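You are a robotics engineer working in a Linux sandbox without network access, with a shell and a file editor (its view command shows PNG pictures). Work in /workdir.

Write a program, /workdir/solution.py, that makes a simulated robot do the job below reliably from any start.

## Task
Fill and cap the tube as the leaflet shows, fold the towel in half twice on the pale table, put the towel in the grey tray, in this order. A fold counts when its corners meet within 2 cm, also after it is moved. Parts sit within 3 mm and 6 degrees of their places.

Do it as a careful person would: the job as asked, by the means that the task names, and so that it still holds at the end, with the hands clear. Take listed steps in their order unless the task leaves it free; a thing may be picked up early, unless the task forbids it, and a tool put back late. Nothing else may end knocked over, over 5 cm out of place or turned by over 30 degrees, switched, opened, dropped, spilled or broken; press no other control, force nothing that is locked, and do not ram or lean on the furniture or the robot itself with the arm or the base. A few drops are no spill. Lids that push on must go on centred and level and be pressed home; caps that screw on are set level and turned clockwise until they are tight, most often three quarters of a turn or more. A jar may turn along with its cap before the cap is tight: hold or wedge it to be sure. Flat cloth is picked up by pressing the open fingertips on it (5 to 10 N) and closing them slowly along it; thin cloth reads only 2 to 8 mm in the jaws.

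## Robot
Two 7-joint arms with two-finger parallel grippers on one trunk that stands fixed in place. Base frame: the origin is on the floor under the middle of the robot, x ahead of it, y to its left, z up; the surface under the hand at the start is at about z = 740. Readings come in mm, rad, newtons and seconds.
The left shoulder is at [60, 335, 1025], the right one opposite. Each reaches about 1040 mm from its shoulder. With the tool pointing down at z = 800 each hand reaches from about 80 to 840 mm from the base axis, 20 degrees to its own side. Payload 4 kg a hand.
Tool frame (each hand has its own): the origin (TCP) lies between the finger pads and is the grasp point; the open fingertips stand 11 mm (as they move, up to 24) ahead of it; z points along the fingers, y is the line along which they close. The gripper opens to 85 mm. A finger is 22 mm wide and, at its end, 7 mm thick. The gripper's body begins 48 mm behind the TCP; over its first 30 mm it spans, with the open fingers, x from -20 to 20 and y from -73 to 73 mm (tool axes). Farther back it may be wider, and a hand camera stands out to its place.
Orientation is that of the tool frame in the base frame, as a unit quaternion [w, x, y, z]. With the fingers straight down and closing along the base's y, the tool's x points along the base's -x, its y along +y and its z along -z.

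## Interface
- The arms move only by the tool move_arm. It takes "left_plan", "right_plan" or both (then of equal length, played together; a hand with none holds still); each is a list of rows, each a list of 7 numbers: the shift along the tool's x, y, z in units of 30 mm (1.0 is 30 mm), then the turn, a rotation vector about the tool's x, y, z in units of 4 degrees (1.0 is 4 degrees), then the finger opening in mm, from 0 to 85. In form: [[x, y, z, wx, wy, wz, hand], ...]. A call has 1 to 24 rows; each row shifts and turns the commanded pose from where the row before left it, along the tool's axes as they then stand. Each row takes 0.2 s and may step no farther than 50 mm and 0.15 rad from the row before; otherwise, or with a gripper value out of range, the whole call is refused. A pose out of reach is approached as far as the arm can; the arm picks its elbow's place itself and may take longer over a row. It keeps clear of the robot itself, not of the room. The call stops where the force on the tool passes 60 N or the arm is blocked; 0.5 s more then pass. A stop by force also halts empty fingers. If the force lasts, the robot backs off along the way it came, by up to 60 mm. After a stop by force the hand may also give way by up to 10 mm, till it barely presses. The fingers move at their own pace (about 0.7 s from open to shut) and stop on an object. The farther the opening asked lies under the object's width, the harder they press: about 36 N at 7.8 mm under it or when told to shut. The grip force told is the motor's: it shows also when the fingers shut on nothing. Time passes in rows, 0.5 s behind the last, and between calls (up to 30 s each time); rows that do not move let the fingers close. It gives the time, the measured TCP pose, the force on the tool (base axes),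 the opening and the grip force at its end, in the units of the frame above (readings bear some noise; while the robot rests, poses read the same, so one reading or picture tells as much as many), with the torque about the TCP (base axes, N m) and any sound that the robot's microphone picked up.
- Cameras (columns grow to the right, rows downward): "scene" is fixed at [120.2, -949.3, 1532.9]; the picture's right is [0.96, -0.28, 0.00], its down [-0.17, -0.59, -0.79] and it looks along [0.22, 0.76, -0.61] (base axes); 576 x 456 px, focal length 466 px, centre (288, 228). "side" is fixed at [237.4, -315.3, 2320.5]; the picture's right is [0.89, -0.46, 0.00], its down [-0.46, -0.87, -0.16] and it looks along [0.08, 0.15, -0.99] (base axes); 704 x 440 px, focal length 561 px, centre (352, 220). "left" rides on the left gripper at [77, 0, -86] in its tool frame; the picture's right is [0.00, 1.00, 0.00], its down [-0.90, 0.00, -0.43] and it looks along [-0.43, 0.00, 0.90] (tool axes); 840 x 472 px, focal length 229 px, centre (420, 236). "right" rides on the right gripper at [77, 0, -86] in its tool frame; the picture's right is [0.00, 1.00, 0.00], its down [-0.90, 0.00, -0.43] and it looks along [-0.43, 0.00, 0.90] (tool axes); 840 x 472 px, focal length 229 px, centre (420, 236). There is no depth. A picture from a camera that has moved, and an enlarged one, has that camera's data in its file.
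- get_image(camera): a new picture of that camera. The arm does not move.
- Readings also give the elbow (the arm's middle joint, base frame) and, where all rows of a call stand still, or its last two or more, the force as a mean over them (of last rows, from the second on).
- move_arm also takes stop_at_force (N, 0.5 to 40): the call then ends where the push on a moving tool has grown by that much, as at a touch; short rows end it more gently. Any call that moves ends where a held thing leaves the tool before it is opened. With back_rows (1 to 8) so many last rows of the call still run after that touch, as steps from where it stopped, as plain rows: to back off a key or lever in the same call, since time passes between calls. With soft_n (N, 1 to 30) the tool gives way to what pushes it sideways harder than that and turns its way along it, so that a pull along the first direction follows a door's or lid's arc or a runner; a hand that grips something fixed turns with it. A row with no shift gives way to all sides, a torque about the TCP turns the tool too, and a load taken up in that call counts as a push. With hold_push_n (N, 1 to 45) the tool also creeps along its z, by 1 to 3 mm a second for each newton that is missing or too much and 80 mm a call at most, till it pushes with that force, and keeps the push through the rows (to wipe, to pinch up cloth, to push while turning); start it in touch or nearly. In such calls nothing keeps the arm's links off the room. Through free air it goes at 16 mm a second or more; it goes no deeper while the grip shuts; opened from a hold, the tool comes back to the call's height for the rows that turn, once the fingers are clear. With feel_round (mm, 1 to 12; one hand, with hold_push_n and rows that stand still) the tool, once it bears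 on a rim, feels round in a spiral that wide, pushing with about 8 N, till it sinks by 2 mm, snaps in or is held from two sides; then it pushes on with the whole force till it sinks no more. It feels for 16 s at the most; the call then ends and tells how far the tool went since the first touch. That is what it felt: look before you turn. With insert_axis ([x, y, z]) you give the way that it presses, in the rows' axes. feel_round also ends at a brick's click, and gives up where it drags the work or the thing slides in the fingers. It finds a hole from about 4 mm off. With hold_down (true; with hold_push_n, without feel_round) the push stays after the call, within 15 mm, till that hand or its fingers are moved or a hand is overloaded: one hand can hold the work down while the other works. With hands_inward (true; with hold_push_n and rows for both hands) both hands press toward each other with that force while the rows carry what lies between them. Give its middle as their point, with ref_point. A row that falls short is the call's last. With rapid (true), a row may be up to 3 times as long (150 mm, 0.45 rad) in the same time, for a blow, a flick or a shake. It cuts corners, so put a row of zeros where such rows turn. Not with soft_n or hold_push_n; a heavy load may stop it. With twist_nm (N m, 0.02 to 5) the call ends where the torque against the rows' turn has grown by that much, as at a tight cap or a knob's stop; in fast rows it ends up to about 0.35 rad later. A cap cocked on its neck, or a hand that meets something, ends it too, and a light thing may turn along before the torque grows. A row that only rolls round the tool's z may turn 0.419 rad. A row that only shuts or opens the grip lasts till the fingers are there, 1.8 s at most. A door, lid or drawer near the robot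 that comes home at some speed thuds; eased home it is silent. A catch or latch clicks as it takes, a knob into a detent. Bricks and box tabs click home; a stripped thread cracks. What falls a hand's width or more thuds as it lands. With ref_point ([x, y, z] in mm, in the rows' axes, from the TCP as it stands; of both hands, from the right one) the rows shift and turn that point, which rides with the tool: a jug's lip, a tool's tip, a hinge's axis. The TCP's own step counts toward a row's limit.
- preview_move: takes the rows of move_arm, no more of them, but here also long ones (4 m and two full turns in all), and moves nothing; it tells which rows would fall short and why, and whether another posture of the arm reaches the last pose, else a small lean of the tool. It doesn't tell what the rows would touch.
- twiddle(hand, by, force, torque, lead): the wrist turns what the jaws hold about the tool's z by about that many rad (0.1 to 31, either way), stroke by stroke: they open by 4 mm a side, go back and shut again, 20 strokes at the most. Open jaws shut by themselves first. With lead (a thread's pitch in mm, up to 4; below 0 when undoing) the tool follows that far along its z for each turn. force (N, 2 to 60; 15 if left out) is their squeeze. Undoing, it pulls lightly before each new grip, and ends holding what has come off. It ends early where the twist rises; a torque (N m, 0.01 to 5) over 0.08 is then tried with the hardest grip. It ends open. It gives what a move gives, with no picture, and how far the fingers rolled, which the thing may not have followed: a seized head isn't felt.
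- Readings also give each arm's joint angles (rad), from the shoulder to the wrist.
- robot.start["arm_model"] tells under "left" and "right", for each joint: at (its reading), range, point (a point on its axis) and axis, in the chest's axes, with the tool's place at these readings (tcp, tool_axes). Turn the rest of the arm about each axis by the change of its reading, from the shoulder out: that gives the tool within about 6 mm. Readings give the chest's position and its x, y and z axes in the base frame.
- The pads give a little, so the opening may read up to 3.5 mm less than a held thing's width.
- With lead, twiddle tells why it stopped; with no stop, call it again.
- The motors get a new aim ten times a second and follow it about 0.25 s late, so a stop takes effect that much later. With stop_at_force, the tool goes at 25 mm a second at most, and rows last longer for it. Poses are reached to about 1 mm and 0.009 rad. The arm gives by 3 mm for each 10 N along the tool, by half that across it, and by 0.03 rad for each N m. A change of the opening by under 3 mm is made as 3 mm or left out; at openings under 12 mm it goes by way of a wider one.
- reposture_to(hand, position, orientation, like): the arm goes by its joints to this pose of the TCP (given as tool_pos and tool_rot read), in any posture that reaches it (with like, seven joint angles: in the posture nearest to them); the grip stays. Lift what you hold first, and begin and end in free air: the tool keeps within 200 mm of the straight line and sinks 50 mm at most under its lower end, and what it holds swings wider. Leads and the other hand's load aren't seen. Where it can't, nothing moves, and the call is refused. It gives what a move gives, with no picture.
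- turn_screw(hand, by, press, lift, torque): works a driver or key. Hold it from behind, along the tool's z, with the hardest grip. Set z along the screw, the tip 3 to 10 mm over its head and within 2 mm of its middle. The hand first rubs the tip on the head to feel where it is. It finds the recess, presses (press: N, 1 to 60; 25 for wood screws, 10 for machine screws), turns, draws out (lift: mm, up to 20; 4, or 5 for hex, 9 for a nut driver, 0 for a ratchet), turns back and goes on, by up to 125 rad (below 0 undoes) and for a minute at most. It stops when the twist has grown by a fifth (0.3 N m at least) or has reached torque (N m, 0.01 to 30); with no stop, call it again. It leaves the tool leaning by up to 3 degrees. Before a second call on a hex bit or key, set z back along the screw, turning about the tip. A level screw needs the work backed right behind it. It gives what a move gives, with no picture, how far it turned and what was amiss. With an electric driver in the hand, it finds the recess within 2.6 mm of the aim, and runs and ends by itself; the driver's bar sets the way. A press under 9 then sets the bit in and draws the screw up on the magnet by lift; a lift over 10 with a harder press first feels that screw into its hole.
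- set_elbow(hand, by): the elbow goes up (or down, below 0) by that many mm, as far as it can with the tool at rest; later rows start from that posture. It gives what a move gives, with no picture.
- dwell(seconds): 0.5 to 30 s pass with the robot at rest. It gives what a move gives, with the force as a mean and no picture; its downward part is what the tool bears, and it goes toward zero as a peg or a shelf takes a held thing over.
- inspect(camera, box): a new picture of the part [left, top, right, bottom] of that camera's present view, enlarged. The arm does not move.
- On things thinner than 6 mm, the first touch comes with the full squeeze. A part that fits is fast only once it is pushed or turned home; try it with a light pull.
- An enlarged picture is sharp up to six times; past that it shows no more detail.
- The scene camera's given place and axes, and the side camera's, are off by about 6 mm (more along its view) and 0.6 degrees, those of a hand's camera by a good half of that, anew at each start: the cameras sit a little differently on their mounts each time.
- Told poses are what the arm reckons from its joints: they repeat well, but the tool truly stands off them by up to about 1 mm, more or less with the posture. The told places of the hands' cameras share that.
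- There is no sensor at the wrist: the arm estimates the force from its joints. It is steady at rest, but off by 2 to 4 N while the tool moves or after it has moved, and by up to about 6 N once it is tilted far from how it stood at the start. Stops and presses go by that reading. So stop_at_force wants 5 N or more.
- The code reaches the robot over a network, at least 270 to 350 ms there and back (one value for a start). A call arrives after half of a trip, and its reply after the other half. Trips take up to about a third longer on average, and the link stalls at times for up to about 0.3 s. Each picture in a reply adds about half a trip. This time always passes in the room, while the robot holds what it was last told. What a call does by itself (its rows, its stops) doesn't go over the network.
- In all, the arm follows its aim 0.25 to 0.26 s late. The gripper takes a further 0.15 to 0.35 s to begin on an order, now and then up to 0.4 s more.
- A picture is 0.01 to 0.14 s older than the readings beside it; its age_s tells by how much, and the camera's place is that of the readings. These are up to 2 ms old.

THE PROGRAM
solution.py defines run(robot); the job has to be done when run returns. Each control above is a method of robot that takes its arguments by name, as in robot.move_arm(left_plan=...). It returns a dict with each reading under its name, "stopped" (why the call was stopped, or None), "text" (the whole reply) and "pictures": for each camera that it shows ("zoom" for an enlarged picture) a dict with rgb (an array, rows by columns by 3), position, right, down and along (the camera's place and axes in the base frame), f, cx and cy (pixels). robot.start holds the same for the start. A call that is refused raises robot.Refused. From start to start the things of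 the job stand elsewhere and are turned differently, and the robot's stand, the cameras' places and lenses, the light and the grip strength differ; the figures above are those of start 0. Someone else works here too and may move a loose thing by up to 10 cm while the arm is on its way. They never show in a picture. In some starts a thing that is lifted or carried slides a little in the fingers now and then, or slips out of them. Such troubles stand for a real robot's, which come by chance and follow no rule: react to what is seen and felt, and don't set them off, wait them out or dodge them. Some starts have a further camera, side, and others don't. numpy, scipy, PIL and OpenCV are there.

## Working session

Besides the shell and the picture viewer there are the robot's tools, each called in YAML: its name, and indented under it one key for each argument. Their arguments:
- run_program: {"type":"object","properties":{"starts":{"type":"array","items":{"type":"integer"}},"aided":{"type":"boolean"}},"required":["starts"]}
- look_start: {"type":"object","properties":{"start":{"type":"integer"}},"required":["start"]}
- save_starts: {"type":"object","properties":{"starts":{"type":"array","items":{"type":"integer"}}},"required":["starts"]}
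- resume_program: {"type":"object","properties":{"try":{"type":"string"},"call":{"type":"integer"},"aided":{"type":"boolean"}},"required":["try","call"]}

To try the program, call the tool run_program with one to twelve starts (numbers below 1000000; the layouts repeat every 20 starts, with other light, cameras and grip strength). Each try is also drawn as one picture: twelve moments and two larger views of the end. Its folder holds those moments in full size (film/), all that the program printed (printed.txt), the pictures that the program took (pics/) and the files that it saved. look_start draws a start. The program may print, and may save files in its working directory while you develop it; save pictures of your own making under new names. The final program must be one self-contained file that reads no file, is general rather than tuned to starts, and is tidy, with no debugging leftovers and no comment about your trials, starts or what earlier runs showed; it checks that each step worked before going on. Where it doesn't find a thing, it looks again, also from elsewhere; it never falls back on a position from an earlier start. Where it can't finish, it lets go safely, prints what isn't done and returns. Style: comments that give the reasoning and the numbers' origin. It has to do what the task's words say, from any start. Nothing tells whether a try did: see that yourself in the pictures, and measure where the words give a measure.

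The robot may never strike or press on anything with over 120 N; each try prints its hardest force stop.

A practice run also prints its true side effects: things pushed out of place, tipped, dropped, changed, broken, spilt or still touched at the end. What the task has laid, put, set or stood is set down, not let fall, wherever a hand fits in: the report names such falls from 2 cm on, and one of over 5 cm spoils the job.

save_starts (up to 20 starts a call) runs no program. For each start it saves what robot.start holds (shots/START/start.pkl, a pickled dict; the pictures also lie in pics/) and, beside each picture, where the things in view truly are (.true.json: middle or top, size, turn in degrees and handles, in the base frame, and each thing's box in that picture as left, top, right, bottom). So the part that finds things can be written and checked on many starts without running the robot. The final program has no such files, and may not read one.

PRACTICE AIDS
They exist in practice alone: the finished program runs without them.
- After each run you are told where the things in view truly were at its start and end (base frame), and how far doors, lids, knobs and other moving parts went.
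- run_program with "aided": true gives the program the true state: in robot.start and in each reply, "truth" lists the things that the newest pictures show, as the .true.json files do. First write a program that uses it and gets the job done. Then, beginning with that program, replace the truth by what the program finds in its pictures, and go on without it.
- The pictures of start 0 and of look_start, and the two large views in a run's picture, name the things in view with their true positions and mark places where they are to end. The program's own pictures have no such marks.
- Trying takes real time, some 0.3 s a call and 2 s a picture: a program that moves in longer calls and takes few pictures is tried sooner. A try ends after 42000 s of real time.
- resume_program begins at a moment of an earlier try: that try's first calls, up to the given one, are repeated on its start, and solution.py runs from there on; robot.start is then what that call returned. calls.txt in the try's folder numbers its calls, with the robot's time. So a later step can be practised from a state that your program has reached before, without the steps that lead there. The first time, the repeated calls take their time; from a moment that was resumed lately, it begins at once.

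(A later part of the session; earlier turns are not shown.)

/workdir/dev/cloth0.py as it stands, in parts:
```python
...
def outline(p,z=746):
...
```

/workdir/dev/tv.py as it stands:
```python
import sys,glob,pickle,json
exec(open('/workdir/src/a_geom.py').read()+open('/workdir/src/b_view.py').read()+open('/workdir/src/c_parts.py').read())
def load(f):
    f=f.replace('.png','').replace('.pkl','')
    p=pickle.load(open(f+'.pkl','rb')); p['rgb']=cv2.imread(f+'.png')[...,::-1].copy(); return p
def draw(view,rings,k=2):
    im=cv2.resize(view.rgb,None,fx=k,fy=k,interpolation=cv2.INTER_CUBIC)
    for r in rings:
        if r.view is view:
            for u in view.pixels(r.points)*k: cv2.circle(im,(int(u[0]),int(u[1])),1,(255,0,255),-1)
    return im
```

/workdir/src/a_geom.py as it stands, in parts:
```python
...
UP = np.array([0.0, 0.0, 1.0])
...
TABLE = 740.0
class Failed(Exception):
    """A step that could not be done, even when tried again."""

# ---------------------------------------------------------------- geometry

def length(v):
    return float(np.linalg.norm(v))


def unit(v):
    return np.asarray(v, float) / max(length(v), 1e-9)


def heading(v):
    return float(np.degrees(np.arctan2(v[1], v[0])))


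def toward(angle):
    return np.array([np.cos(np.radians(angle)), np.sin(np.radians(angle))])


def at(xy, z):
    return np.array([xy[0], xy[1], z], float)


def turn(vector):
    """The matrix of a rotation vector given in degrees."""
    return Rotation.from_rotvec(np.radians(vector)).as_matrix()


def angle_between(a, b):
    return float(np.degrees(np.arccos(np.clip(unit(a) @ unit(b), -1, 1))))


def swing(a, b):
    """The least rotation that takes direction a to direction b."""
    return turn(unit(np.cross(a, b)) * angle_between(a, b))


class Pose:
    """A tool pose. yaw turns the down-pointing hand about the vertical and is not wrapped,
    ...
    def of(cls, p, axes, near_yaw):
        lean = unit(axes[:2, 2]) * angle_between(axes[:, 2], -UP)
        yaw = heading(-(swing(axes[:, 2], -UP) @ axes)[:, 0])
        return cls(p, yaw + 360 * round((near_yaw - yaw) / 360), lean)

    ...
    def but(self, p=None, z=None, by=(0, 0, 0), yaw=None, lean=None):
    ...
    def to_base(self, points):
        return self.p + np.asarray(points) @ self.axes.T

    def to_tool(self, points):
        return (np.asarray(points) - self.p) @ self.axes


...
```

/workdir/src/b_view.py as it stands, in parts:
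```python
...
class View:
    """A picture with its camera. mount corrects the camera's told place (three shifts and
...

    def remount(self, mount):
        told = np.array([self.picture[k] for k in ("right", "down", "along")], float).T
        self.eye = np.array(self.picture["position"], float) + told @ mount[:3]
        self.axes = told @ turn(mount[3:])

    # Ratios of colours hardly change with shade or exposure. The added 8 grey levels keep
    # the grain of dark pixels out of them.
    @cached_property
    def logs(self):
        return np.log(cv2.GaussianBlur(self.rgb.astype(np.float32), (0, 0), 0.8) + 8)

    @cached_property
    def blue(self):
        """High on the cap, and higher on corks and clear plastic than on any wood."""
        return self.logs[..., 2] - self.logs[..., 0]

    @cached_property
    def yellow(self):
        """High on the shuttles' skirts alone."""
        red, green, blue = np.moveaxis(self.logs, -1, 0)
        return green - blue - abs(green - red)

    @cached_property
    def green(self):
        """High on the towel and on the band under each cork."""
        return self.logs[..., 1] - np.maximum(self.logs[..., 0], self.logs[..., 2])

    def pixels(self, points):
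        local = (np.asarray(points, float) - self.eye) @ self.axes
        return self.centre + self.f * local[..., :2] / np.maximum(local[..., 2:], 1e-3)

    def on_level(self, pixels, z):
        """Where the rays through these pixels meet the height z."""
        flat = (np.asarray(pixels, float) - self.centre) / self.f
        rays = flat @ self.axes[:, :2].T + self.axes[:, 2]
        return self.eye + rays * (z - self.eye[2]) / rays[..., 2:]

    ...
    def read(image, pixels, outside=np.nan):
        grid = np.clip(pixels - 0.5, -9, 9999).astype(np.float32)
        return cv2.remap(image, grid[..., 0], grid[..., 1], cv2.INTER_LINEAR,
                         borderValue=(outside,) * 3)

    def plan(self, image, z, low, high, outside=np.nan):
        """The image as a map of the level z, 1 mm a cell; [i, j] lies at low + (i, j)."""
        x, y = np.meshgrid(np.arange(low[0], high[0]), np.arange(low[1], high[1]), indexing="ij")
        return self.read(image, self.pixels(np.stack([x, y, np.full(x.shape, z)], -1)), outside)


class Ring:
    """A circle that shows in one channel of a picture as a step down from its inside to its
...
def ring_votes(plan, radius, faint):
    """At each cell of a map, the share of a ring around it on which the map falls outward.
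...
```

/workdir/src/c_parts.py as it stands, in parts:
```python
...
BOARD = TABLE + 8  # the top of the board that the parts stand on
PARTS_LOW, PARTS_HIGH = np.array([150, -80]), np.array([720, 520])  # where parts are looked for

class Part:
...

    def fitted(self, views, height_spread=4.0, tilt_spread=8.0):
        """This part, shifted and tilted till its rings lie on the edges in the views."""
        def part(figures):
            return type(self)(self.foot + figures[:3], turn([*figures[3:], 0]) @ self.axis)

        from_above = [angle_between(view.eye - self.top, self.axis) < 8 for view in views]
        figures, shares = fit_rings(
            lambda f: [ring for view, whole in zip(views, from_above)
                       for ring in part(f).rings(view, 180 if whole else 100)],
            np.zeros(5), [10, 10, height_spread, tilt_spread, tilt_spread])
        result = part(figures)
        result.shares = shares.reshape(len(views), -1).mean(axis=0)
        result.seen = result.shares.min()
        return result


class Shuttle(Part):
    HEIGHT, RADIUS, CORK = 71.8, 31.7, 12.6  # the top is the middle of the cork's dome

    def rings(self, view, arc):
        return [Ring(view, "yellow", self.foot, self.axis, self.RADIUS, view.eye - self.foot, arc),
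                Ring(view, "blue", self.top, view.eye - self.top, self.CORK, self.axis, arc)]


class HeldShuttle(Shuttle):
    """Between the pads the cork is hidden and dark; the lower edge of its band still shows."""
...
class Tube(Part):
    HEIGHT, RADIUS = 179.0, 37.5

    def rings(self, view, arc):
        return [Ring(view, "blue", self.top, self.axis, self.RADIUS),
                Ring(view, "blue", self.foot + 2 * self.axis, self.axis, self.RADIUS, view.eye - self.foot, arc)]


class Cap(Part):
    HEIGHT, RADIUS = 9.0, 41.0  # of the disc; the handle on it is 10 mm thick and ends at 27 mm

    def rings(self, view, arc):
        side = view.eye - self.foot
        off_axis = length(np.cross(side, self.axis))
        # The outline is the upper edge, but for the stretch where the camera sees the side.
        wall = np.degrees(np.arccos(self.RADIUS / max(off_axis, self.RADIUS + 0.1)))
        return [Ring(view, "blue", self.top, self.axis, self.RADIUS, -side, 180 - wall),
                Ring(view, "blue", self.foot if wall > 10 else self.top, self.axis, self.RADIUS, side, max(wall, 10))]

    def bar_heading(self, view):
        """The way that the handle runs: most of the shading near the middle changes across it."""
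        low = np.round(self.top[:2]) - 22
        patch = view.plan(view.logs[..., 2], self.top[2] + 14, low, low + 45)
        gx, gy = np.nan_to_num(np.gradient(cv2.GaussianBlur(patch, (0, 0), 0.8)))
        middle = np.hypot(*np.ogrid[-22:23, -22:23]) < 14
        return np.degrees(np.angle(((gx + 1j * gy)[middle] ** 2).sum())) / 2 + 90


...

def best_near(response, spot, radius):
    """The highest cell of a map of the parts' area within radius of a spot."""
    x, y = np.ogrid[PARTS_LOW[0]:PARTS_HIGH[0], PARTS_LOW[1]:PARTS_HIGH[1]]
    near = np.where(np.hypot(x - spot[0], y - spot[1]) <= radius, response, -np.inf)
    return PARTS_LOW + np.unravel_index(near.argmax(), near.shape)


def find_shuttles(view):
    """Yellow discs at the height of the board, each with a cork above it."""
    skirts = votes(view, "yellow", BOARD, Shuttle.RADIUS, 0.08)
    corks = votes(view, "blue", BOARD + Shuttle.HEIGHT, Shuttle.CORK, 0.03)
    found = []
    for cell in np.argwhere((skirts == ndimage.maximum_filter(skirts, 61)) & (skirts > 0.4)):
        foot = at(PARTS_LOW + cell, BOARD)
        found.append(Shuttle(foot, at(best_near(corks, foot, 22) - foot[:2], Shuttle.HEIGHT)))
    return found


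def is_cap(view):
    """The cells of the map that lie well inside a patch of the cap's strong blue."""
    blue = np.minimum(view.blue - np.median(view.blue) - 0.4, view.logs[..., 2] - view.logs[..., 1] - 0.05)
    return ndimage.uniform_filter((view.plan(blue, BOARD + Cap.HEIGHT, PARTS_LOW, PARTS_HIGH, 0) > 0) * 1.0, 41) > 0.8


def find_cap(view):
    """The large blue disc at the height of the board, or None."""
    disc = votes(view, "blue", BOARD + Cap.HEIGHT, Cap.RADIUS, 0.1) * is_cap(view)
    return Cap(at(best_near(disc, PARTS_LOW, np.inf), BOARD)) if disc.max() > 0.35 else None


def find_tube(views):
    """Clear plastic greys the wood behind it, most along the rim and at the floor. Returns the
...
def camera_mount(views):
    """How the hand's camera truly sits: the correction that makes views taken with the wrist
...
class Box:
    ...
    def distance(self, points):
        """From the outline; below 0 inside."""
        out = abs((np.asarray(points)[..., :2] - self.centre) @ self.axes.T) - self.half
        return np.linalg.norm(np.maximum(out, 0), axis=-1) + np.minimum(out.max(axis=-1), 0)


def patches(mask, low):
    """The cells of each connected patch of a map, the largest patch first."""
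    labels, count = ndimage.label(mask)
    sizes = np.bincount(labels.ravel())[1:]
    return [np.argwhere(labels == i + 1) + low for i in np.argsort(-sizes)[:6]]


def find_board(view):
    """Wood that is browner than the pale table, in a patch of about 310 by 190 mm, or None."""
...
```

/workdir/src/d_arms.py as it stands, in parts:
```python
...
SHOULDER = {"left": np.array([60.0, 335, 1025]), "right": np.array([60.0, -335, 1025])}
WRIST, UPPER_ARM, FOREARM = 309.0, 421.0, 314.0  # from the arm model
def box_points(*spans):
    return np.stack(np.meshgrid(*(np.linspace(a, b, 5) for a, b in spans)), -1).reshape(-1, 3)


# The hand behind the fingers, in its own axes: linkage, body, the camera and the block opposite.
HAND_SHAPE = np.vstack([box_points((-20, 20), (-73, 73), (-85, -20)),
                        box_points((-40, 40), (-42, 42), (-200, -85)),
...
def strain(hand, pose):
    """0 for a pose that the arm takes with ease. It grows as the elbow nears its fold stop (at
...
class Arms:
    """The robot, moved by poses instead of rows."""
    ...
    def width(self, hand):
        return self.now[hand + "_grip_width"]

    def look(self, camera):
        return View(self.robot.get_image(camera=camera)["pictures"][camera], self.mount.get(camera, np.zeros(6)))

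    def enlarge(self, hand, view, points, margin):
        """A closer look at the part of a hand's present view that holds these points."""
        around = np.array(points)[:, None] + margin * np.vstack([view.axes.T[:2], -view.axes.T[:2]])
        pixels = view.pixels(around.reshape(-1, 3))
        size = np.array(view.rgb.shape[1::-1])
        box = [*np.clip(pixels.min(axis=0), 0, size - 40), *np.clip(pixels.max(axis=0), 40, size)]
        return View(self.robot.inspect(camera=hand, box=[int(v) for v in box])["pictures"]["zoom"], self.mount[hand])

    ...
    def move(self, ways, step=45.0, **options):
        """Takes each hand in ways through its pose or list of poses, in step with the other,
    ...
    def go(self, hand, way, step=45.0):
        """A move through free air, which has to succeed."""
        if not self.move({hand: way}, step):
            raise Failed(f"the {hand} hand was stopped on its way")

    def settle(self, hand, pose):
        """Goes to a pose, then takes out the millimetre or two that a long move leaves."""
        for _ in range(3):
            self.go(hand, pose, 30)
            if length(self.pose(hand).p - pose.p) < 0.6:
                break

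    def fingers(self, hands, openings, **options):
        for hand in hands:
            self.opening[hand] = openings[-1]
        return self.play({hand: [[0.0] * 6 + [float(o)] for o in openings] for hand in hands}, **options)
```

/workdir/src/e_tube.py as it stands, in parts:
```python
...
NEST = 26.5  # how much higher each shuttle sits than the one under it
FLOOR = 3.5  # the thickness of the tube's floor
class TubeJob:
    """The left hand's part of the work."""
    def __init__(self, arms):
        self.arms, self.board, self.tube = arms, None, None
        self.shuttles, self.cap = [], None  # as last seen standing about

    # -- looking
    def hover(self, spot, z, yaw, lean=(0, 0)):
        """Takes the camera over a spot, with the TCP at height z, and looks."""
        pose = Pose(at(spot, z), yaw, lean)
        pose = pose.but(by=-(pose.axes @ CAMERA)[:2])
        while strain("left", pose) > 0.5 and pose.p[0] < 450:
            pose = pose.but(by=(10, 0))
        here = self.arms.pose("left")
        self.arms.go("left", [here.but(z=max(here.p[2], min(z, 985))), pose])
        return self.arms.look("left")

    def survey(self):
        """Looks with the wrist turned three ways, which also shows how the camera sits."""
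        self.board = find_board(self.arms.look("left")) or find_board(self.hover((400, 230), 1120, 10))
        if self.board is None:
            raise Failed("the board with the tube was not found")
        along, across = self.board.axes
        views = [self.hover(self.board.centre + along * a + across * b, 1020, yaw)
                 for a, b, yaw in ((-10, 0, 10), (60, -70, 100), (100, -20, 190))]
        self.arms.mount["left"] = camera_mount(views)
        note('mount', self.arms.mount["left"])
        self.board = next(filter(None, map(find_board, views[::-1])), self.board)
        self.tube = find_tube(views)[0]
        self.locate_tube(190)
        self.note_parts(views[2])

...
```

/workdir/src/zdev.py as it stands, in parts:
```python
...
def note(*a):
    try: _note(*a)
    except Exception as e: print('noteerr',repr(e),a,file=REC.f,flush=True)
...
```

```bash
cd /workdir; python3 - <<'EOF'
p='src/b_view.py'; s=open(p).read()
s=s.replace('''    @cached_property
    def green(self):''','''    @cached_property
    def is_yellow(self):
        return self.yellow > np.median(self.yellow) + 0.25

    @cached_property
    def clear(self):
        """Blue, but for the skirts and their mirror images in the tube's wall."""
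        skirts = cv2.dilate(np.uint8(self.yellow > np.median(self.yellow) + 0.15), np.ones((5, 5)))
        return np.where(skirts, np.float32(np.nan), self.blue)

    @cached_property
    def green(self):''')
open(p,'w').write(s)

p='src/c_parts.py'; s=open(p).read()
s=s.replace('''    def fitted(self, views, height''','''    def outline(self, view, margin=0):
        """The pixels that the part covers in a picture."""
        rings = [Ring(view, None, centre, self.axis, radius + margin).points
                 for centre, radius in ((self.foot, self.RADIUS), (self.top, self.TOP_RADIUS))]
        hull = cv2.convexHull(np.int32(np.clip(view.pixels(np.vstack(rings)), -3000, 3000)))
        return cv2.fillConvexPoly(np.zeros(view.rgb.shape[:2], np.uint8), hull, 1) > 0

    def fitted(self, views, height''')
s=s.replace("HEIGHT, RADIUS, CORK = 71.8, 31.7, 12.6","HEIGHT, RADIUS, TOP_RADIUS = 71.8, 31.7, 12.6").replace("Shuttle.CORK","Shuttle.TOP_RADIUS").replace("self.CORK","self.TOP_RADIUS")
s=s.replace('''    HEIGHT, RADIUS = 179.0, 37.5

    def rings(self, view, arc):
        return [Ring(view, "blue", self.top, self.axis, self.RADIUS),
                Ring(view, "blue", self.foot + 2 * self.axis, self.axis, self.RADIUS, view.eye - self.foot, arc)]
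''','''    HEIGHT, RADIUS, TOP_RADIUS = 179.0, 37.5, 37.5

    def rings(self, view, arc):
        side = view.eye - self.foot
        return [Ring(view, "clear", self.top, self.axis, self.RADIUS, side, arc),
                Ring(view, "clear", self.foot + 2 * self.axis, self.axis, self.RADIUS, side, arc)]
''')
s=s.replace("HEIGHT, RADIUS = 9.0, 41.0 ","HEIGHT, RADIUS, TOP_RADIUS = 9.0, 41.0, 41.0 ")
s=s.replace('''def is_cap(view):''','''def find_fallen(view, known, board):
    """Shuttles that lie on their sides: yellow that no known part accounts for, with a cork
    about 50 mm from its middle."""
    yellow, cork_like = view.is_yellow.copy(), view.blue.copy()
    for part in known:
        yellow[part.outline(view, 5)] = False
        if isinstance(part, Shuttle):
            cork_like[part.outline(view, 3)] = np.nan
    skirts = view.plan(np.float32(yellow), TABLE + 30, PARTS_LOW, PARTS_HIGH, 0) > 0.5
    skirts = ndimage.binary_opening(ndimage.binary_closing(skirts, iterations=4), iterations=4)
    corks = ring_votes(view.plan(cork_like, TABLE + 16, PARTS_LOW, PARTS_HIGH), Shuttle.TOP_RADIUS, 0.03)
    found = []
    for cells in patches(skirts, PARTS_LOW):
        middle = cells.mean(axis=0)
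        cork = best_near(corks, middle, 70, 35)
        if len(cells) > 900 and corks[tuple(cork - PARTS_LOW)] > 0.35:
            under_cork, under_skirt = (BOARD if board.distance(p) < 0 else TABLE for p in (cork, middle + (middle - cork) / 2))
            top = view.on_level(view.pixels(at(cork, TABLE + 16)), under_cork + Shuttle.TOP_RADIUS)
            way = unit((top - view.on_level(view.pixels(at(middle, TABLE + 30)), under_skirt + 27))[:2])
            foot = at(top[:2] - 69.3 * way, under_skirt + 30.6)  # on the skirt's edge and the cork
            found.append(Shuttle(foot, top - foot))
    return found


def is_cap(view):''')
s=s.replace('''def best_near(response, spot, radius):
    """The highest cell of a map of the parts' area within radius of a spot."""''','''def best_near(response, spot, radius, least=0):
    """The highest cell of a map of the parts' area within radius of a spot."""''')
s=s.replace('''    near = np.where(np.hypot(x - spot[0], y - spot[1]) <= radius, response, -np.inf)''','''    distance = np.hypot(x - spot[0], y - spot[1])
    near = np.where((least <= distance) & (distance <= radius), response, -np.inf)''')
s=s.replace("np.array([150, -80]), np.array([720, 520])","np.array([150, -120]), np.array([800, 640])")
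open(p,'w').write(s)

p='src/d_arms.py'; s=open(p).read()
s=s.replace('''# The hand behind the fingers, in its own axes: linkage, body, the camera and the block opposite.
HAND_SHAPE = np.vstack([box_points''','''# The hand in its own axes: half-open fingers, linkage, body, the camera and the block opposite.
HAND_SHAPE = np.vstack([box_points((-11, 11), (-36, 36), (-20, 20)),
                        box_points''')
s=s.replace('''    def settle(self''','''    def raise_elbow(self, hand):
        """Moves leave the elbow swung out a little more each time, in the end as far as the
        wall. Right above the line from shoulder to wrist it is out of everything's way."""
        pose = self.pose(hand)
        sideways = unit(np.cross(pose.p - WRIST * pose.axes[:, 2] - SHOULDER[hand], UP))
        if abs((self.now[hand + "_elbow"] - SHOULDER[hand]) @ sideways) > 70:
            self.now = self.robot.set_elbow(hand=hand, by=200)

    def settle(self''')
open(p,'w').write(s)

p='src/e_tube.py'; s=open(p).read()
a=s.index('    def survey(self)'); 
s=s[:a].replace('''        self.arms.go("left", [here.but(z=max(here.p[2], min(z, 985))), pose])
''','''        self.arms.go("left", [here.but(z=max(here.p[2], min(z, 985))), pose])
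        self.arms.raise_elbow("left")
''').replace('''        self.shuttles, self.cap = [], None  # as last seen standing about
''','''        self.shuttles, self.cap = [], None  # as last seen standing or lying about
        self.count = 0  # of the shuttles in the tube
''')+'''    def lookouts(self):
        """Places over and around the board to look from, each with the wrist's yaw."""
        return [(self.board.centre + np.array(offset) @ self.board.axes, yaw) for offset, yaw in
                (((-10, 0), 10), ((60, -70), 100), ((100, -20), 190), ((150, 90), 200), ((0, 110), 240), ((30, -160), 120))]

    def survey(self):
        """Looks with the wrist turned three ways, which also shows how the camera sits."""
        self.board = find_board(self.arms.look("left")) or find_board(self.hover((400, 230), 1120, 10))
        if self.board is None:
            raise Failed("the board with the tube was not found")
        views = [self.hover(spot, 1020, yaw) for spot, yaw in self.lookouts()[:3]]
        self.arms.mount["left"] = camera_mount(views)
        note('mount', self.arms.mount["left"])
        self.board = next(filter(None, map(find_board, views[::-1])), self.board)
        self.tube = find_tube(views)[0]
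        self.locate_tube(190)
        self.shuttles, self.cap = self.loose_shuttles(views[2]), find_cap(views[2])

    def loose_shuttles(self, view):
        standing = [s.fitted([view]) for s in find_shuttles(view) if length((s.foot - self.tube.foot)[:2]) > 55]
        standing = [s for s in standing if s.seen > 0.45 and s.tilt < 25 and abs(s.foot[2] - BOARD) < 15]
        return standing + find_fallen(view, standing + [self.tube], self.board)

    def look_for(self, find):
        """Goes from one lookout to the next till find(view) gives something."""
        lookouts = self.lookouts()
        for spot, yaw in lookouts[2:] + lookouts[1::-1]:
            found = find(self.hover(spot, 1020, yaw))
            if found:
                return found
        return None

    def measure_tube(self, view, guess):
        """Measures the tube near a guess and counts what is in it. False unless the rim shows."""
        close = self.arms.enlarge("left", view, [guess.top, guess.foot], 55)
        tube = guess.fitted([close]) if guess.tilt > 5 else guess
        if tube.tilt < 5:
            # Upright, it stands on the board as long as its middle is over it.
            ground = BOARD if self.board.distance(tube.top) < 0 else TABLE
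            tube = Tube(at(tube.top, ground)).fitted([close], 1, 0.01)
        note('tube', tube)
        if tube.shares[0] < 0.45:
            return False
        self.tube, self.count = tube, 0
        if close.is_yellow[Shuttle(self.seat(0), tube.axis).outline(close, -4)].mean() > 0.1:
            # The top shuttle looks a tenth larger with each one under it.
            tops = [Shuttle(self.seat(n), tube.axis).fitted([close], 1.5, 3) for n in range(4)]
            self.count = 1 + int(np.argmax([top.shares.sum() for top in tops]))
            note('count', self.count, [round(top.shares.sum(), 1) for top in tops], tops[self.count - 1])
        return True

    def seat(self, under):
        """Where the foot of a shuttle sits in the tube, with so many under it."""
        return self.tube.foot + (FLOOR + NEST * under) * self.tube.axis

    def locate_tube(self, yaw, lean=(0, 0), z=1000):
        """Measures the tube from right above, where its rim shows best. If it is not where it
        was, goes where the picture suggests, then round about."""
        last = self.tube.top[:2]
        for spot in [last] + [last + 80 * toward(a) for a in (180, 90, 270, 0)]:
            view = self.hover(spot, z, yaw, lean)
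            if spot is last and self.measure_tube(view, self.tube):
                return
            guess, score = find_tube([view])
            note('search', guess, score)
            if score > 0.62:
                view = self.hover(guess.top, z, yaw, lean)
                guess, score = find_tube([view])
                if score > 0.62 and self.measure_tube(view, guess):
                    return
        raise Failed("the tube was not found")

    # -- taking

    def clearance(self, pose, taking):
        """Between the hand and the parts, each taken for a cylinder, but for the one at `taking`."""
        def from_part(part):
            points = pose.to_base(HAND_SHAPE) - part.foot
            along = points @ part.axis
            beside = np.linalg.norm(points - along[:, None] * part.axis, axis=1) - part.RADIUS
            return np.max([beside, along - part.HEIGHT - (0 if part is self.tube else 15), -along], axis=0).min()

        parts = [self.tube] + [p for p in self.shuttles + [self.cap] if p and length(p.top - taking) > 35]
        return min(map(from_part, parts))

    def easiest(self, poses):
        """The best of these poses to take something by, and its cost."""
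        def cost(pose):
            return (strain("left", pose) + strain("left", pose.but(by=(0, 0, 100))) + length(pose.lean) / 15
                    + max(0, 15 - self.clearance(pose, pose.p)) / 2 + abs(pose.yaw - 150) / 60)

        return min(poses, key=cost)

    def from_above(self, point, axis, yaws, leans):
        """The hand leans only about its closing line, so that the pads stay flat on the thing
        and do not twist it."""
        return self.easiest([Pose.of(point, swing(UP, axis) @ Pose(point, yaw).axes @ turn([0, lean, 0]), yaw)
                             for yaw in yaws for lean in leans])

    def over(self, grasp, opening):
        """Brings the open hand 75 mm above a grasp, by way of the height that clears the tube."""
        self.arms.opening["left"] = opening
        here = self.arms.pose("left")
        high = self.tube.top[2] + 50
        if length((here.p - grasp.p)[:2]) > 25 or abs(here.yaw - grasp.yaw) > 10:
            self.arms.go("left", [here.but(z=max(high, here.p[2])), grasp.but(z=high)])
            self.arms.raise_elbow("left")
        self.arms.go("left", grasp.but(by=(0, 0, 75)))
        return self.arms.look("left")

    def shuttle_grasp(self, shuttle, yaws, depth):
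        if shuttle.tilt < 45:
            return self.from_above(shuttle.top + depth * shuttle.axis, shuttle.axis, yaws, np.arange(-25, 26, 5))
        # A fallen one is taken across its cork, with the camera on the skirt's side if the wrist
        # turns that far. The more the fingers point at the skirt, the less they lean later on.
        way = unit(shuttle.axis[:2])
        yaw = heading(way) % 360
        yaw, leans = (yaw, (0, 15, 30)) if 5 < yaw < 300 else ((yaw + 180) % 360, (0,))
        poses = [Pose(shuttle.top - 2 * shuttle.axis, yaw, -lean * way) for lean in leans]
        # The fingertips' lowest corner stays 2 mm above what the cork lies on.
        poses = [pose.but(by=(0, 0, 2 - Shuttle.TOP_RADIUS + 11 * abs(pose.axes[2, 0]) + 24 * abs(pose.axes[2, 2]))
                          + at(way * np.sin(np.radians(lean)) * 17, 0)) for pose, lean in zip(poses, leans)]
        return next((pose for pose in poses[::-1] if not strain("left", pose) and self.clearance(pose, shuttle.top) > 10), poses[0])

    def take_shuttle(self, shuttle):
        """Takes a shuttle by its cork; returns it in the tool's axes, or None."""
        # With the TCP about level with the cork's crown, the pads lie on its straight side. The
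        # last shuttle is held higher up, so that the hand can bring it right down to its seat.
        depth = 14 if self.count == 3 else 10
        for _ in range(3):
            grasp = self.shuttle_grasp(shuttle, np.arange(15, 271, 15), depth)
            view = self.over(grasp, 55)
            seen = [s for s in self.loose_shuttles(view) if length(s.top - shuttle.top) < 130]
            if not seen:
                return None
            again = min(seen, key=lambda s: length(s.top - shuttle.top))
            moved = length(again.top - shuttle.top) > 15 or angle_between(again.axis, shuttle.axis) > 25
            shuttle = again
            if not moved:
                break
        else:
            return None
        if shuttle.tilt < 45:
            shuttle = shuttle.fitted([self.arms.enlarge("left", view, [shuttle.foot, shuttle.top], 45)], 1.5)
        note('shuttle', shuttle)
        grasp = self.shuttle_grasp(shuttle, [grasp.yaw], depth)
        note('grasp', grasp.p, grasp.yaw, grasp.lean, self.clearance(grasp, shuttle.top), strain('left', grasp))
        self.arms.opening["left"] = 55 if shuttle.tilt < 45 else 45
        self.arms.go("left", grasp.but(by=(0, 0, 35)), 25)
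        if not self.arms.move({"left": grasp}, 10, stop_at_force=10) and self.arms.pose("left").p[2] > grasp.p[2] + 4:
            return None
        self.arms.fingers(["left"], [17])
        grasp = self.arms.pose("left")
        if not 20.5 < self.arms.width("left") < 29:
            return None
        return HeldShuttle(grasp.to_tool(shuttle.foot), shuttle.axis @ grasp.axes)

    def in_hand(self, held):
        """Measures a held part anew, as things may slide in the fingers. Returns it (None if it
        is gone) and the enlarged picture."""
        pose, view = self.arms.pose("left"), self.arms.look("left")
        part = type(held)(pose.to_base(held.foot), pose.axes @ held.axis)
        close = self.arms.enlarge("left", view, [part.foot, part.top], 55)
        tries = (type(held)(part.foot - slid * UP, part.axis).fitted([close]) for slid in (0, 8))
        part = max(tries, key=lambda p: p.shares.sum())
        note('inhand', part)
        return type(held)(pose.to_tool(part.foot), part.axis @ pose.axes) if part.shares[0] > 0.3 else None, close

    def placing(self, held, foot, axis=UP):
        """The pose, nearest to the present one, that has the held part's foot and axis there."""
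        here = self.arms.pose("left")
        axes = swing(here.axes @ held.axis, axis) @ here.axes
        return Pose.of(foot - axes @ held.foot, axes, here.yaw)

    def carry_to_tube(self, held, gap):
        """Carries a part to `gap` above the rim. Returns it as it is then held, or None."""
        here = self.arms.pose("left")
        upright = self.placing(held, at(here.to_base(held.foot), self.tube.top[2] + 35))
        # The way bends away from the shoulder once the part is above the shuttles.
        out = upright.but(p=[max(upright.p[0], min(380, self.tube.top[0] - 130))])
        self.arms.carry("left", [here.but(by=(0, 0, 20)), upright.but(by=(0, 0, -90)), out], 35)
        for _ in range(3):
            self.locate_tube(upright.yaw, upright.lean, upright.p[2])
            held = self.in_hand(held)[0]
            if held is None:
                return None
            self.arms.settle("left", self.placing(held, self.tube.top + 25 * self.tube.axis, self.tube.axis))
            self.arms.settle("left", self.placing(held, self.tube.top + gap * self.tube.axis, self.tube.axis))
            # Part and rim side by side in one picture share the camera's errors.
            held, close = self.in_hand(held)
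            tube = self.tube.fitted([close], 1, 0.01)
            note('rim', tube)
            if held is None or tube.shares[0] > 0.2:
                self.tube = tube if tube.shares[0] > 0.6 else self.tube
                return held
        return None

    def insert_shuttle(self, held):
        """Lowers the shuttle on the tube's axis till it sits on the others, or as deep as the
        hand fits: its knuckles meet the rim when the TCP is 13 mm under it."""
        axis = self.tube.axis
        pose = self.placing(held, self.seat(self.count), axis)
        pose = pose.but(by=axis * max(0, (self.tube.top - pose.p) @ axis - 10))
        self.arms.go("left", pose.but(by=axis * ((self.arms.pose("left").p - pose.p) @ axis)))
        self.arms.go("left", pose.but(by=12 * axis), 20)
        self.arms.settle("left", pose)
        note('release', pose.p, self.arms.pose("left").p)
        self.arms.fingers(["left"], [33])
        self.arms.go("left", pose.but(by=60 * axis), 25)

    def insert_fallen(self, held):
        """Held across its cork, a shuttle comes upright with the hand on its side. So it goes
        into the tube up to the cork, the camera hanging beside the tube."""
        here = self.arms.pose("left")
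        high = self.tube.top[2] + 130
        self.arms.carry("left", [here.but(by=(0, 0, 40)), here.but(z=high, lean=(0, 0))], 35)
        if held.foot[0] < 0:
            # Taken with the camera on the wrong side, it is only laid down again, turned.
            spot = self.free_spot(here.p, 75)
            down = Pose(at(spot, spot[2] + 17), here.yaw - 100 if here.yaw < 150 else here.yaw + 100)
            self.arms.carry("left", [down.but(z=high), down.but(by=(0, 0, 20))])
            self.arms.move({"left": down}, 10, stop_at_force=6)
            return False
        self.locate_tube(here.yaw, z=1000)
        lean = angle_between(held.axis, -UP)
        side = max(range(40, 121, 20), key=lambda a: -strain("left", Pose(self.tube.top, a, lean * toward(a))) - abs(a - 80) / 100)
        self.arms.carry("left", self.arms.pose("left").but(z=high))
        self.arms.carry("left", Pose(at(self.tube.top, high), side))
        self.arms.carry("left", Pose(at(self.tube.top, high), side, lean * toward(side)))
        self.arms.settle("left", self.placing(held, self.tube.top + 25 * UP))
        held = self.in_hand(held)[0]
        if held:
            # The lower edge of the fingers, 11 mm under their middle, stays clear of the rim.
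            rise = 18 + 40 * max(0, np.sin(np.radians(lean - 90)))
            pose = self.placing(held, self.tube.top + (rise - Shuttle.HEIGHT) * UP)
            self.arms.settle("left", pose.but(z=self.arms.pose("left").p[2]))
            self.arms.move({"left": pose}, 10, stop_at_force=6)
            note('release', pose.p, self.arms.pose("left").p)
        self.arms.fingers(["left"], [40])
        here = self.arms.pose("left").but(z=high)
        self.arms.go("left", [here, here.but(lean=(0, 0))], 30)
        return bool(held)

    def fill(self):
        for _ in range(12):
            if not self.shuttles:
                self.locate_tube(self.arms.yaw["left"])
                if self.count == 4:
                    return
                self.shuttles = self.look_for(self.loose_shuttles)
                if not self.shuttles:
                    break
            # The standing ones go first: they can be set in with more care.
            shuttle = min(self.shuttles, key=lambda s: (s.tilt > 45, length(s.foot - self.tube.foot)))
            self.shuttles.remove(shuttle)
            try:
                held = self.take_shuttle(shuttle)
                if held and DROP: devdrop(self)
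                if held and angle_between(held.axis, -UP) > 45:
                    done = self.insert_fallen(held)
                else:
                    done = held = held and self.carry_to_tube(held, 6)
                    if held:
                        self.insert_shuttle(held)
            except Dropped:
                done = False
            if done:
                self.count += 1
                note('inserted', self.count)
            else:
                note('LOST', self.arms.now['stopped'])
                self.withdraw()
                self.shuttles = []
        raise Failed("not all four shuttles are in the tube")

    def withdraw(self):
        self.arms.fingers(["left"], [55])
        here = self.arms.pose("left")
        self.arms.go("left", [here.but(z=max(here.p[2], 1000)), here.but(z=max(here.p[2], 1000), lean=(0, 0))])

    def free_spot(self, near, radius):
        """The nearest place where a round thing stands level and clear of the other parts."""
        spots = near[:2] + np.mgrid[-140:141:4, -140:141:4].reshape(2, -1).T
        edge = self.board.distance(spots)
        cost = np.linalg.norm(spots - near[:2], axis=1) + np.maximum(0, 2 * edge)
        cost[abs(edge) < min(radius + 6, 50)] = np.inf
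        for other in self.shuttles + [self.cap, self.tube]:
            if other and length(other.foot - near) > 1:
                cost += 5 * np.maximum(0, radius + other.RADIUS + 25 - np.linalg.norm(spots - other.foot[:2], axis=1))
        return at(spots[cost.argmin()], BOARD if edge[cost.argmin()] < 0 else TABLE)

    def stand_tube(self):
        """A tube that leans off the board's edge could not take the cap's push."""
        for _ in range(3):
            tube = self.tube
            if tube.tilt < 5:
                return
            # The pads close along the lean, so they set the tube straight in the hand.
            yaw = (heading(tube.axis) - 90 - 100) % 180 + 100
            grasp = Pose.of(tube.top - 12 * tube.axis, swing(UP, tube.axis) @ Pose(tube.top, yaw).axes, yaw)
            self.arms.opening["left"] = 85
            self.arms.settle("left", grasp.but(by=45 * tube.axis))
            if self.arms.move({"left": grasp}, 10, stop_at_force=6) and self.arms.fingers(["left"], [72]) and self.arms.width("left") > 73:
                note('tube gripped')
                grasp = self.arms.pose("left")
                held = Tube(grasp.to_tool(tube.foot), tube.axis @ grasp.axes)
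                spot = self.free_spot(tube.foot, Tube.RADIUS)
                self.arms.move({"left": [grasp.but(by=(0, 0, 20)), self.placing(held, at(spot, BOARD + 15))]}, 15)
                self.arms.move({"left": self.placing(held, spot - 4 * UP)}, 4, stop_at_force=6)
                note('tube down', spot)
                self.tube = Tube(spot)
            self.arms.fingers(["left"], [85])
            self.arms.go("left", self.arms.pose("left").but(by=(0, 0, 60)), 20)
            self.locate_tube(yaw)
        raise Failed("the tube does not stand upright")

    def take_cap(self):
        """Takes the cap by its handle; returns it in the tool's axes, or None."""
        view = self.hover(self.cap.foot + [40, 0, 0], 980, 150)
        for _ in range(4):
            cap = self.cap = find_cap(view)
            if cap is None:
                return None
            close = self.arms.enlarge("left", view, [cap.foot], 55)
            edge = self.board.distance(cap.foot)
            # It can only lean where it overhangs the board's edge.
            cap = cap.fitted([close], 2) if -5 < edge < Cap.RADIUS else Cap(at(cap.foot, BOARD if edge < 0 else TABLE)).fitted([close], 1, 0.01)
            bar = cap.bar_heading(close)
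            note('cap', cap, bar, edge)
            # The fingertips come to 3 mm above the disc.
            grasp = self.from_above(cap.top + 28 * cap.axis, cap.axis, [y for y in (bar - 180, bar, bar + 180) if 10 < y < 290], [-10, 0, 10])
            if length(self.arms.pose("left").p - grasp.p) < 85:
                break
            view = self.over(grasp, 40)
        else:
            return None
        note('grasp', grasp.p, grasp.yaw, grasp.lean, self.clearance(grasp, grasp.p), strain('left', grasp))
        self.arms.go("left", grasp.but(by=(0, 0, 25)), 20)
        self.arms.move({"left": grasp}, 10, stop_at_force=10)
        self.arms.fingers(["left"], [0])
        grasp = self.arms.pose("left")
        return Cap(grasp.to_tool(cap.foot), cap.axis @ grasp.axes) if 6 < self.arms.width("left") < 14 else None

    def hook_cap(self, held):
        """Set down flat, the cap jams on the rim unless it is true to a millimetre. So one edge
        goes down outside the rim first, is drawn in against it, and the rest swings level."""
        rim = self.tube.top
        level = self.placing(held, rim)
        side = unit(level.axes[:, 1] * [1, 1, 0])
        hook = rim + Tube.RADIUS * side

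        def tilted(angle, out, up):
            tilt = turn(angle * np.cross(UP, side))
            return Pose.of(hook + tilt @ (level.p - hook) + out * side + up * UP, tilt @ level.axes, level.yaw)

        self.arms.settle("left", tilted(7, 4, 5))
        self.arms.go("left", [tilted(7, 4, -3), tilted(7, -1.5, -3.5), tilted(3.5, -1.5, -3.5), tilted(0, -1, -3.5), tilted(0, 0, -4)], 2)
        note('levelled')

    def press_cap(self, held):
        """Pushes harder and harder till the cap clicks; more would only drag the tube about.
        Returns whether it clicked, and how far its edge then was under the rim."""
        clicked = False
        for force in (10, 18, 26, 35, 45):
            self.arms.fingers(["left"], [0] * 4, hold_push_n=force)
            sunk = self.tube.top[2] - self.arms.pose("left").to_base(held.foot)[2]
            clicked = "snap" in self.arms.now["text"]
            note('push', force, clicked, sunk)
            if clicked or not 2 < sunk < 18:
                break
        self.arms.fingers(["left"], [0] * 4, hold_push_n=2)
        note('eased')
        return clicked, sunk

    def put_cap_on(self):
        for _ in range(5):
            self.cap = self.cap or self.look_for(find_cap)
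            if self.cap is None:
                break
            try:
                held = self.take_cap()
                if held and self.seat_cap(held):
                    return
            except Dropped:
                pass
            note('LOST', self.arms.now['stopped'])
            self.withdraw()
            self.cap = None
        raise Failed("the cap is not on the tube")

    def seat_cap(self, held):
        for _ in range(3):
            held = self.carry_to_tube(held, 25)
            if held is None:
                return False
            self.hook_cap(held)
            clicked, sunk = self.press_cap(held)
            if not clicked and 2 < sunk < 18:
                # Cocked in the mouth, it levels itself when the fingers let go.
                self.arms.fingers(["left"], [25])
                self.arms.fingers(["left"], [0])
                clicked, sunk = self.press_cap(held)
            if clicked:
                self.arms.fingers(["left"], [30])
                note('open')
                self.arms.go("left", self.arms.pose("left").but(by=(0, 0, 60)), 20)
                return True
            self.arms.carry("left", self.placing(held, at(self.arms.pose("left").to_base(held.foot), self.tube.top[2] + 30)), 10)
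        raise Failed("the cap did not click home")

    def run(self):
        self.survey()
        self.stand_tube()
        self.fill()
        self.stand_tube()
        self.put_cap_on()
        self.hover(self.tube.top, 1030, self.arms.yaw['left'])
        note('end')


def devdrop(self):
    global DROP
    DROP -= 1
    if DROP: return
    here = self.arms.pose("left")
    self.arms.go("left", [here.but(by=(0, 0, 30)), here.but(by=(0, 0, 130), lean=(12, 9))])
    self.arms.fingers(["left"], [50])
    raise Dropped()


def job(robot):
    global DROP
    arms = Arms(robot)
    DROP = int(robot.start['left_tool_pos'][0] * 10) % 4
    note('drop', DROP)
    arms.go("right", Pose([400, -400, 1080], -10))
    TubeJob(arms).run()
'''
open(p,'w').write(s)

p='src/a_geom.py'; s=open(p).read()
s=s.replace('''

# ---------------------------------------------------------------- geometry''','''

class Dropped(Exception):
    """What a hand carried has left it."""


# ---------------------------------------------------------------- geometry''')
open(p,'w').write(s)
p='src/d_arms.py'; s=open(p).read()
s=s.replace('''        """A move through free air, which has to succeed."""
        if not self.move({hand: way}, step):
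            raise Failed(f"the {hand} hand was stopped on its way")
''','''        """A move through free air, which has to succeed."""
        if not self.move({hand: way}, step):
            if "left the tool" in (self.now["stopped"] or ""):
                raise Dropped()
            raise Failed(f"the {hand} hand was stopped on its way")
''')
open(p,'w').write(s)
p='src/e_tube.py'; s=open(p).read()
s=s.replace("self.arms.carry(","self.arms.go(")
s=s.replace('''        self.arms.fingers(["left"], [55])
        here = self.arms.pose("left")
        self.arms.go("left", [here.but(z''','''        self.arms.fingers(["left"], [55])
        here = self.arms.pose("left")
        self.arms.go("left", [here.but(z''')
open(p,'w').write(s)
EOF
cat src/[a-e]_*.py src/zdev.py > solution.py; python3 -c "import solution"
cat > dev/q10.py <<'EOF'
exec(open('/workdir/dev/tv.py').read())
import re,time
def mount(d):
    r=re.search(r'mount \[(.*)\]',open(d+'log.txt').read()); return np.array(r.group(1).split(),float) if r else np.zeros(6)
bad=0;n=0;t0=time.time()
for d in sorted(glob.glob('/workdir/runs/012_start*/')):
    m=mount(d); fs=sorted(glob.glob(d+'[0-9]*_left.png')); board=find_board(View(load(fs[0])))
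    for f in fs[3:]:
        v=View(load(f),m); T=v.picture['truth']; w=v.picture['state']['left_grip_width']
        if w<30 and '16/037' not in f: continue
        tb=[t for t in T if t['name']=='clear tube']
        if not tb or tb[0]['tilt']>3: continue
        tube=Tube(at(tb[0]['centre'],748))
        st=[s.fitted([v]) for s in find_shuttles(v) if length((s.foot-tube.foot)[:2])>55]
        raw=st
        st=[s for s in st if s.seen>0.45 and s.tilt<25 and abs(s.foot[2]-BOARD)<15]
        fl=find_fallen(v,st+[tube],board); n+=1
        S=[t for t in T if 'prac' in t['name']]
        for s in st+fl:
            e=min(S,key=lambda t:length(t['centre']-s.foot-42.5*s.axis)); err=s.foot+42.5*s.axis-e['centre']
            if length(err)>12 or s.tilt>45: print(f[14:],'tilt',round(s.tilt),err.round(),e['tilt'],round(s.seen,1), 'eye',v.eye.round(),s.foot.round())
print(n,(time.time()-t0)/n)
EOF
python3 dev/q10.py
```

```text
012_start1/025_left.png tilt 111 [ -2.   1. -23.] 12 0.0 eye [302. 132. 978.] [499. 292. 779.]
012_start12/013_left.png tilt 17 [ -1. -13.  -1.] 0 0.5 eye [ 418.  143. 1018.] [302. 272. 748.]
012_start12/013_left.png tilt 105 [ 30. -44. -22.] 0 0.0 eye [ 418.  143. 1018.] [399. 257. 779.]
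012_start12/056_left.png tilt 105 [ 40.  -1. -22.] 0 0.0 eye [552. 324. 999.] [304. 251. 779.]
012_start16/013_left.png tilt 98 [ 11. -54. -22.] 12 0.0 eye [ 452.  109. 1007.] [439. 283. 771.]
012_start16/013_left.png tilt 105 [  3. -15. -22.] 0 0.0 eye [ 452.  109. 1007.] [344. 238. 779.]
012_start16/037_left.png tilt 105 [ 6. -5. -0.] 104 0.0 eye [ 592.  229. 1055.] [458. 400. 771.]
012_start16/037_left.png tilt 105 [ 22.   4. -22.] 0 0.0 eye [ 592.  229. 1055.] [399. 280. 771.]
012_start18/013_left.png tilt 105 [ 10. -13. -22.] 0 0.0 eye [ 456.  124. 1014.] [361. 225. 779.]
012_start18/035_left.png tilt 105 [ -8.  14. -22.] 0 0.0 eye [588. 231. 994.] [340. 249. 779.]
012_start18/035_left.png tilt 105 [ -1.  -9. -22.] 0 0.0 eye [588. 231. 994.] [458. 298. 779.]
012_start18/054_left.png tilt 105 [  8.  -1. -22.] 0 0.0 eye [483. 265. 987.] [361. 240. 779.]
012_start19/010_left.png tilt 105 [-26.  16. -22.] 0 0.0 eye [ 473.  180. 1087.] [288. 291. 779.]
012_start19/013_left.png tilt 105 [  5. -25. -22.] 0 0.0 eye [430. 107. 995.] [248. 293. 779.]
012_start19/013_left.png tilt 105 [ -5. -72. -22.] 0 0.0 eye [430. 107. 995.] [409. 196. 779.]
012_start2/010_left.png tilt 105 [  2.   2. -22.] 0 0.0 eye [ 496.  160. 1087.] [499. 222. 779.]
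012_start2/010_left.png tilt 105 [ -1.   2. -22.] 0 0.0 eye [ 496.  160. 1087.] [430. 168. 779.]
012_start2/013_left.png tilt 105 [ 15.  51. -22.] 0 0.0 eye [ 542.  225. 1008.] [395. 178. 779.]
012_start2/058_left.png tilt 105 [ 12.  -0. -22.] 0 0.0 eye [458. 262. 989.] [351. 267. 779.]
012_start7/010_left.png tilt 111 [-18.   8. -26.] 0 0.0 eye [ 551.  218. 1088.] [357. 297. 779.]
012_start7/013_left.png tilt 105 [ -6.   2. -22.] 0 0.0 eye [ 486.  269. 1005.] [372. 297. 779.]
012_start7/013_left.png tilt 111 [-13. -18. -23.] 12 0.0 eye [ 486.  269. 1005.] [591. 346. 779.]
012_start7/056_left.png tilt 105 [ 10.  -3. -22.] 0 0.0 eye [641. 372. 994.] [385. 283. 779.]
012_start7/101_left.png tilt 105 [-184.   11.  -26.] 0 0.0 eye [410. 212. 948.] [373. 266. 779.]
012_start8/010_left.png tilt 105 [-11.   7. -22.] 0 0.0 eye [ 563.  220. 1088.] [382. 309. 779.]
012_start8/013_left.png tilt 111 [-29.  27. -26.] 0 0.0 eye [ 512.  150. 1002.] [354. 318. 779.]
012_start8/035_left.png tilt 105 [  1. -19. -22.] 0 0.0 eye [622. 324. 992.] [393. 323. 779.]
55 1.114888572692871
```

```bash
cd /workdir; python3 - <<'EOF'
p='src/e_tube.py'; s=open(p).read()
a=s.index('    def loose_shuttles('); b=s.index('    def look_for(')
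s=s[:a]+'''    def standing(self, view):
        found = [s.fitted([view]) for s in find_shuttles(view) if length((s.foot - self.tube.foot)[:2]) > 55]
        return [s for s in found if s.shares[0] > 0.3 and s.tilt < 30]

    def loose_shuttles(self, view):
        """From afar a standing shuttle may pass for a fallen one, so those are asked for last."""
        return self.standing(view) or find_fallen(view, [self.tube], self.board)

    def measure_shuttle(self, view, expected):
        """The shuttle at or near the expected one, from close by; None if there is none."""
        def off(shuttle):
            return length((shuttle.foot + shuttle.top - expected.foot - expected.top)[:2]) / 2

        standing = self.standing(view)
        for guess in sorted((s for s in standing if off(s) < 130), key=off):
            if off(guess) > 40 and expected.tilt > 45:
                break
            shuttle = guess.fitted([self.arms.enlarge("left", view, [guess.foot, guess.top], 45)], 1.5)
            note('shuttle', shuttle)
            if shuttle.seen > 0.5:
                return shuttle
            standing.remove(guess)
        fallen = [s for s in find_fallen(view, standing + [self.tube], self.board) if off(s) < 130]
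        note('fallen', *fallen)
        return min(fallen, key=off, default=None)

'''+s[b:]
s=s.replace("self.shuttles, self.cap = self.loose_shuttles(views[2]), find_cap(views[2])","self.shuttles, self.cap = self.standing(views[2]), find_cap(views[2])")
a=s.index('        for _ in range(3):\n            grasp = self.shuttle_grasp'); b=s.index("        grasp = self.shuttle_grasp(shuttle, [grasp.yaw], depth)")
s=s[:a]+'''        for _ in range(4):
            grasp = self.shuttle_grasp(shuttle, np.arange(15, 271, 15), depth)
            expected, shuttle = shuttle, self.measure_shuttle(self.over(grasp, 55, 890), shuttle)
            if shuttle is None:
                return None
            if length(shuttle.top - expected.top) < 15 and angle_between(shuttle.axis, expected.axis) < 20:
                break
        else:
            return None
'''+s[b:]
s=s.replace('''    def over(self, grasp, opening):
        """Brings the open hand 75 mm above a grasp, by way of the height that clears the tube."""''','''    def over(self, grasp, opening, lowest=0):
        """Brings the open hand 75 mm above a grasp, by way of the height that clears the tube."""''')
s=s.replace('''        self.arms.go("left", grasp.but(by=(0, 0, 75)))
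        return self.arms.look("left")''','''        self.arms.go("left", grasp.but(z=max(grasp.p[2] + 75, lowest)))
        return self.arms.look("left")''')
open(p,'w').write(s)
EOF
cat src/[a-e]_*.py src/zdev.py > solution.py; python3 -c "import solution"; python3 - <<'EOF'
import pickle
for s in range(20):
    st=pickle.load(open(f'/workdir/shots/{s}/start.pkl','rb')); print(s,int(st['left_tool_pos'][0]*10)%4,end='; ')
EOF
```

```text
0 1; 1 2; 2 2; 3 1; 4 1; 5 2; 6 2; 7 1; 8 0; 9 1; 10 1; 11 2; 12 0; 13 0; 14 2; 15 0; 16 1; 17 0; 18 3; 19 3; 
```

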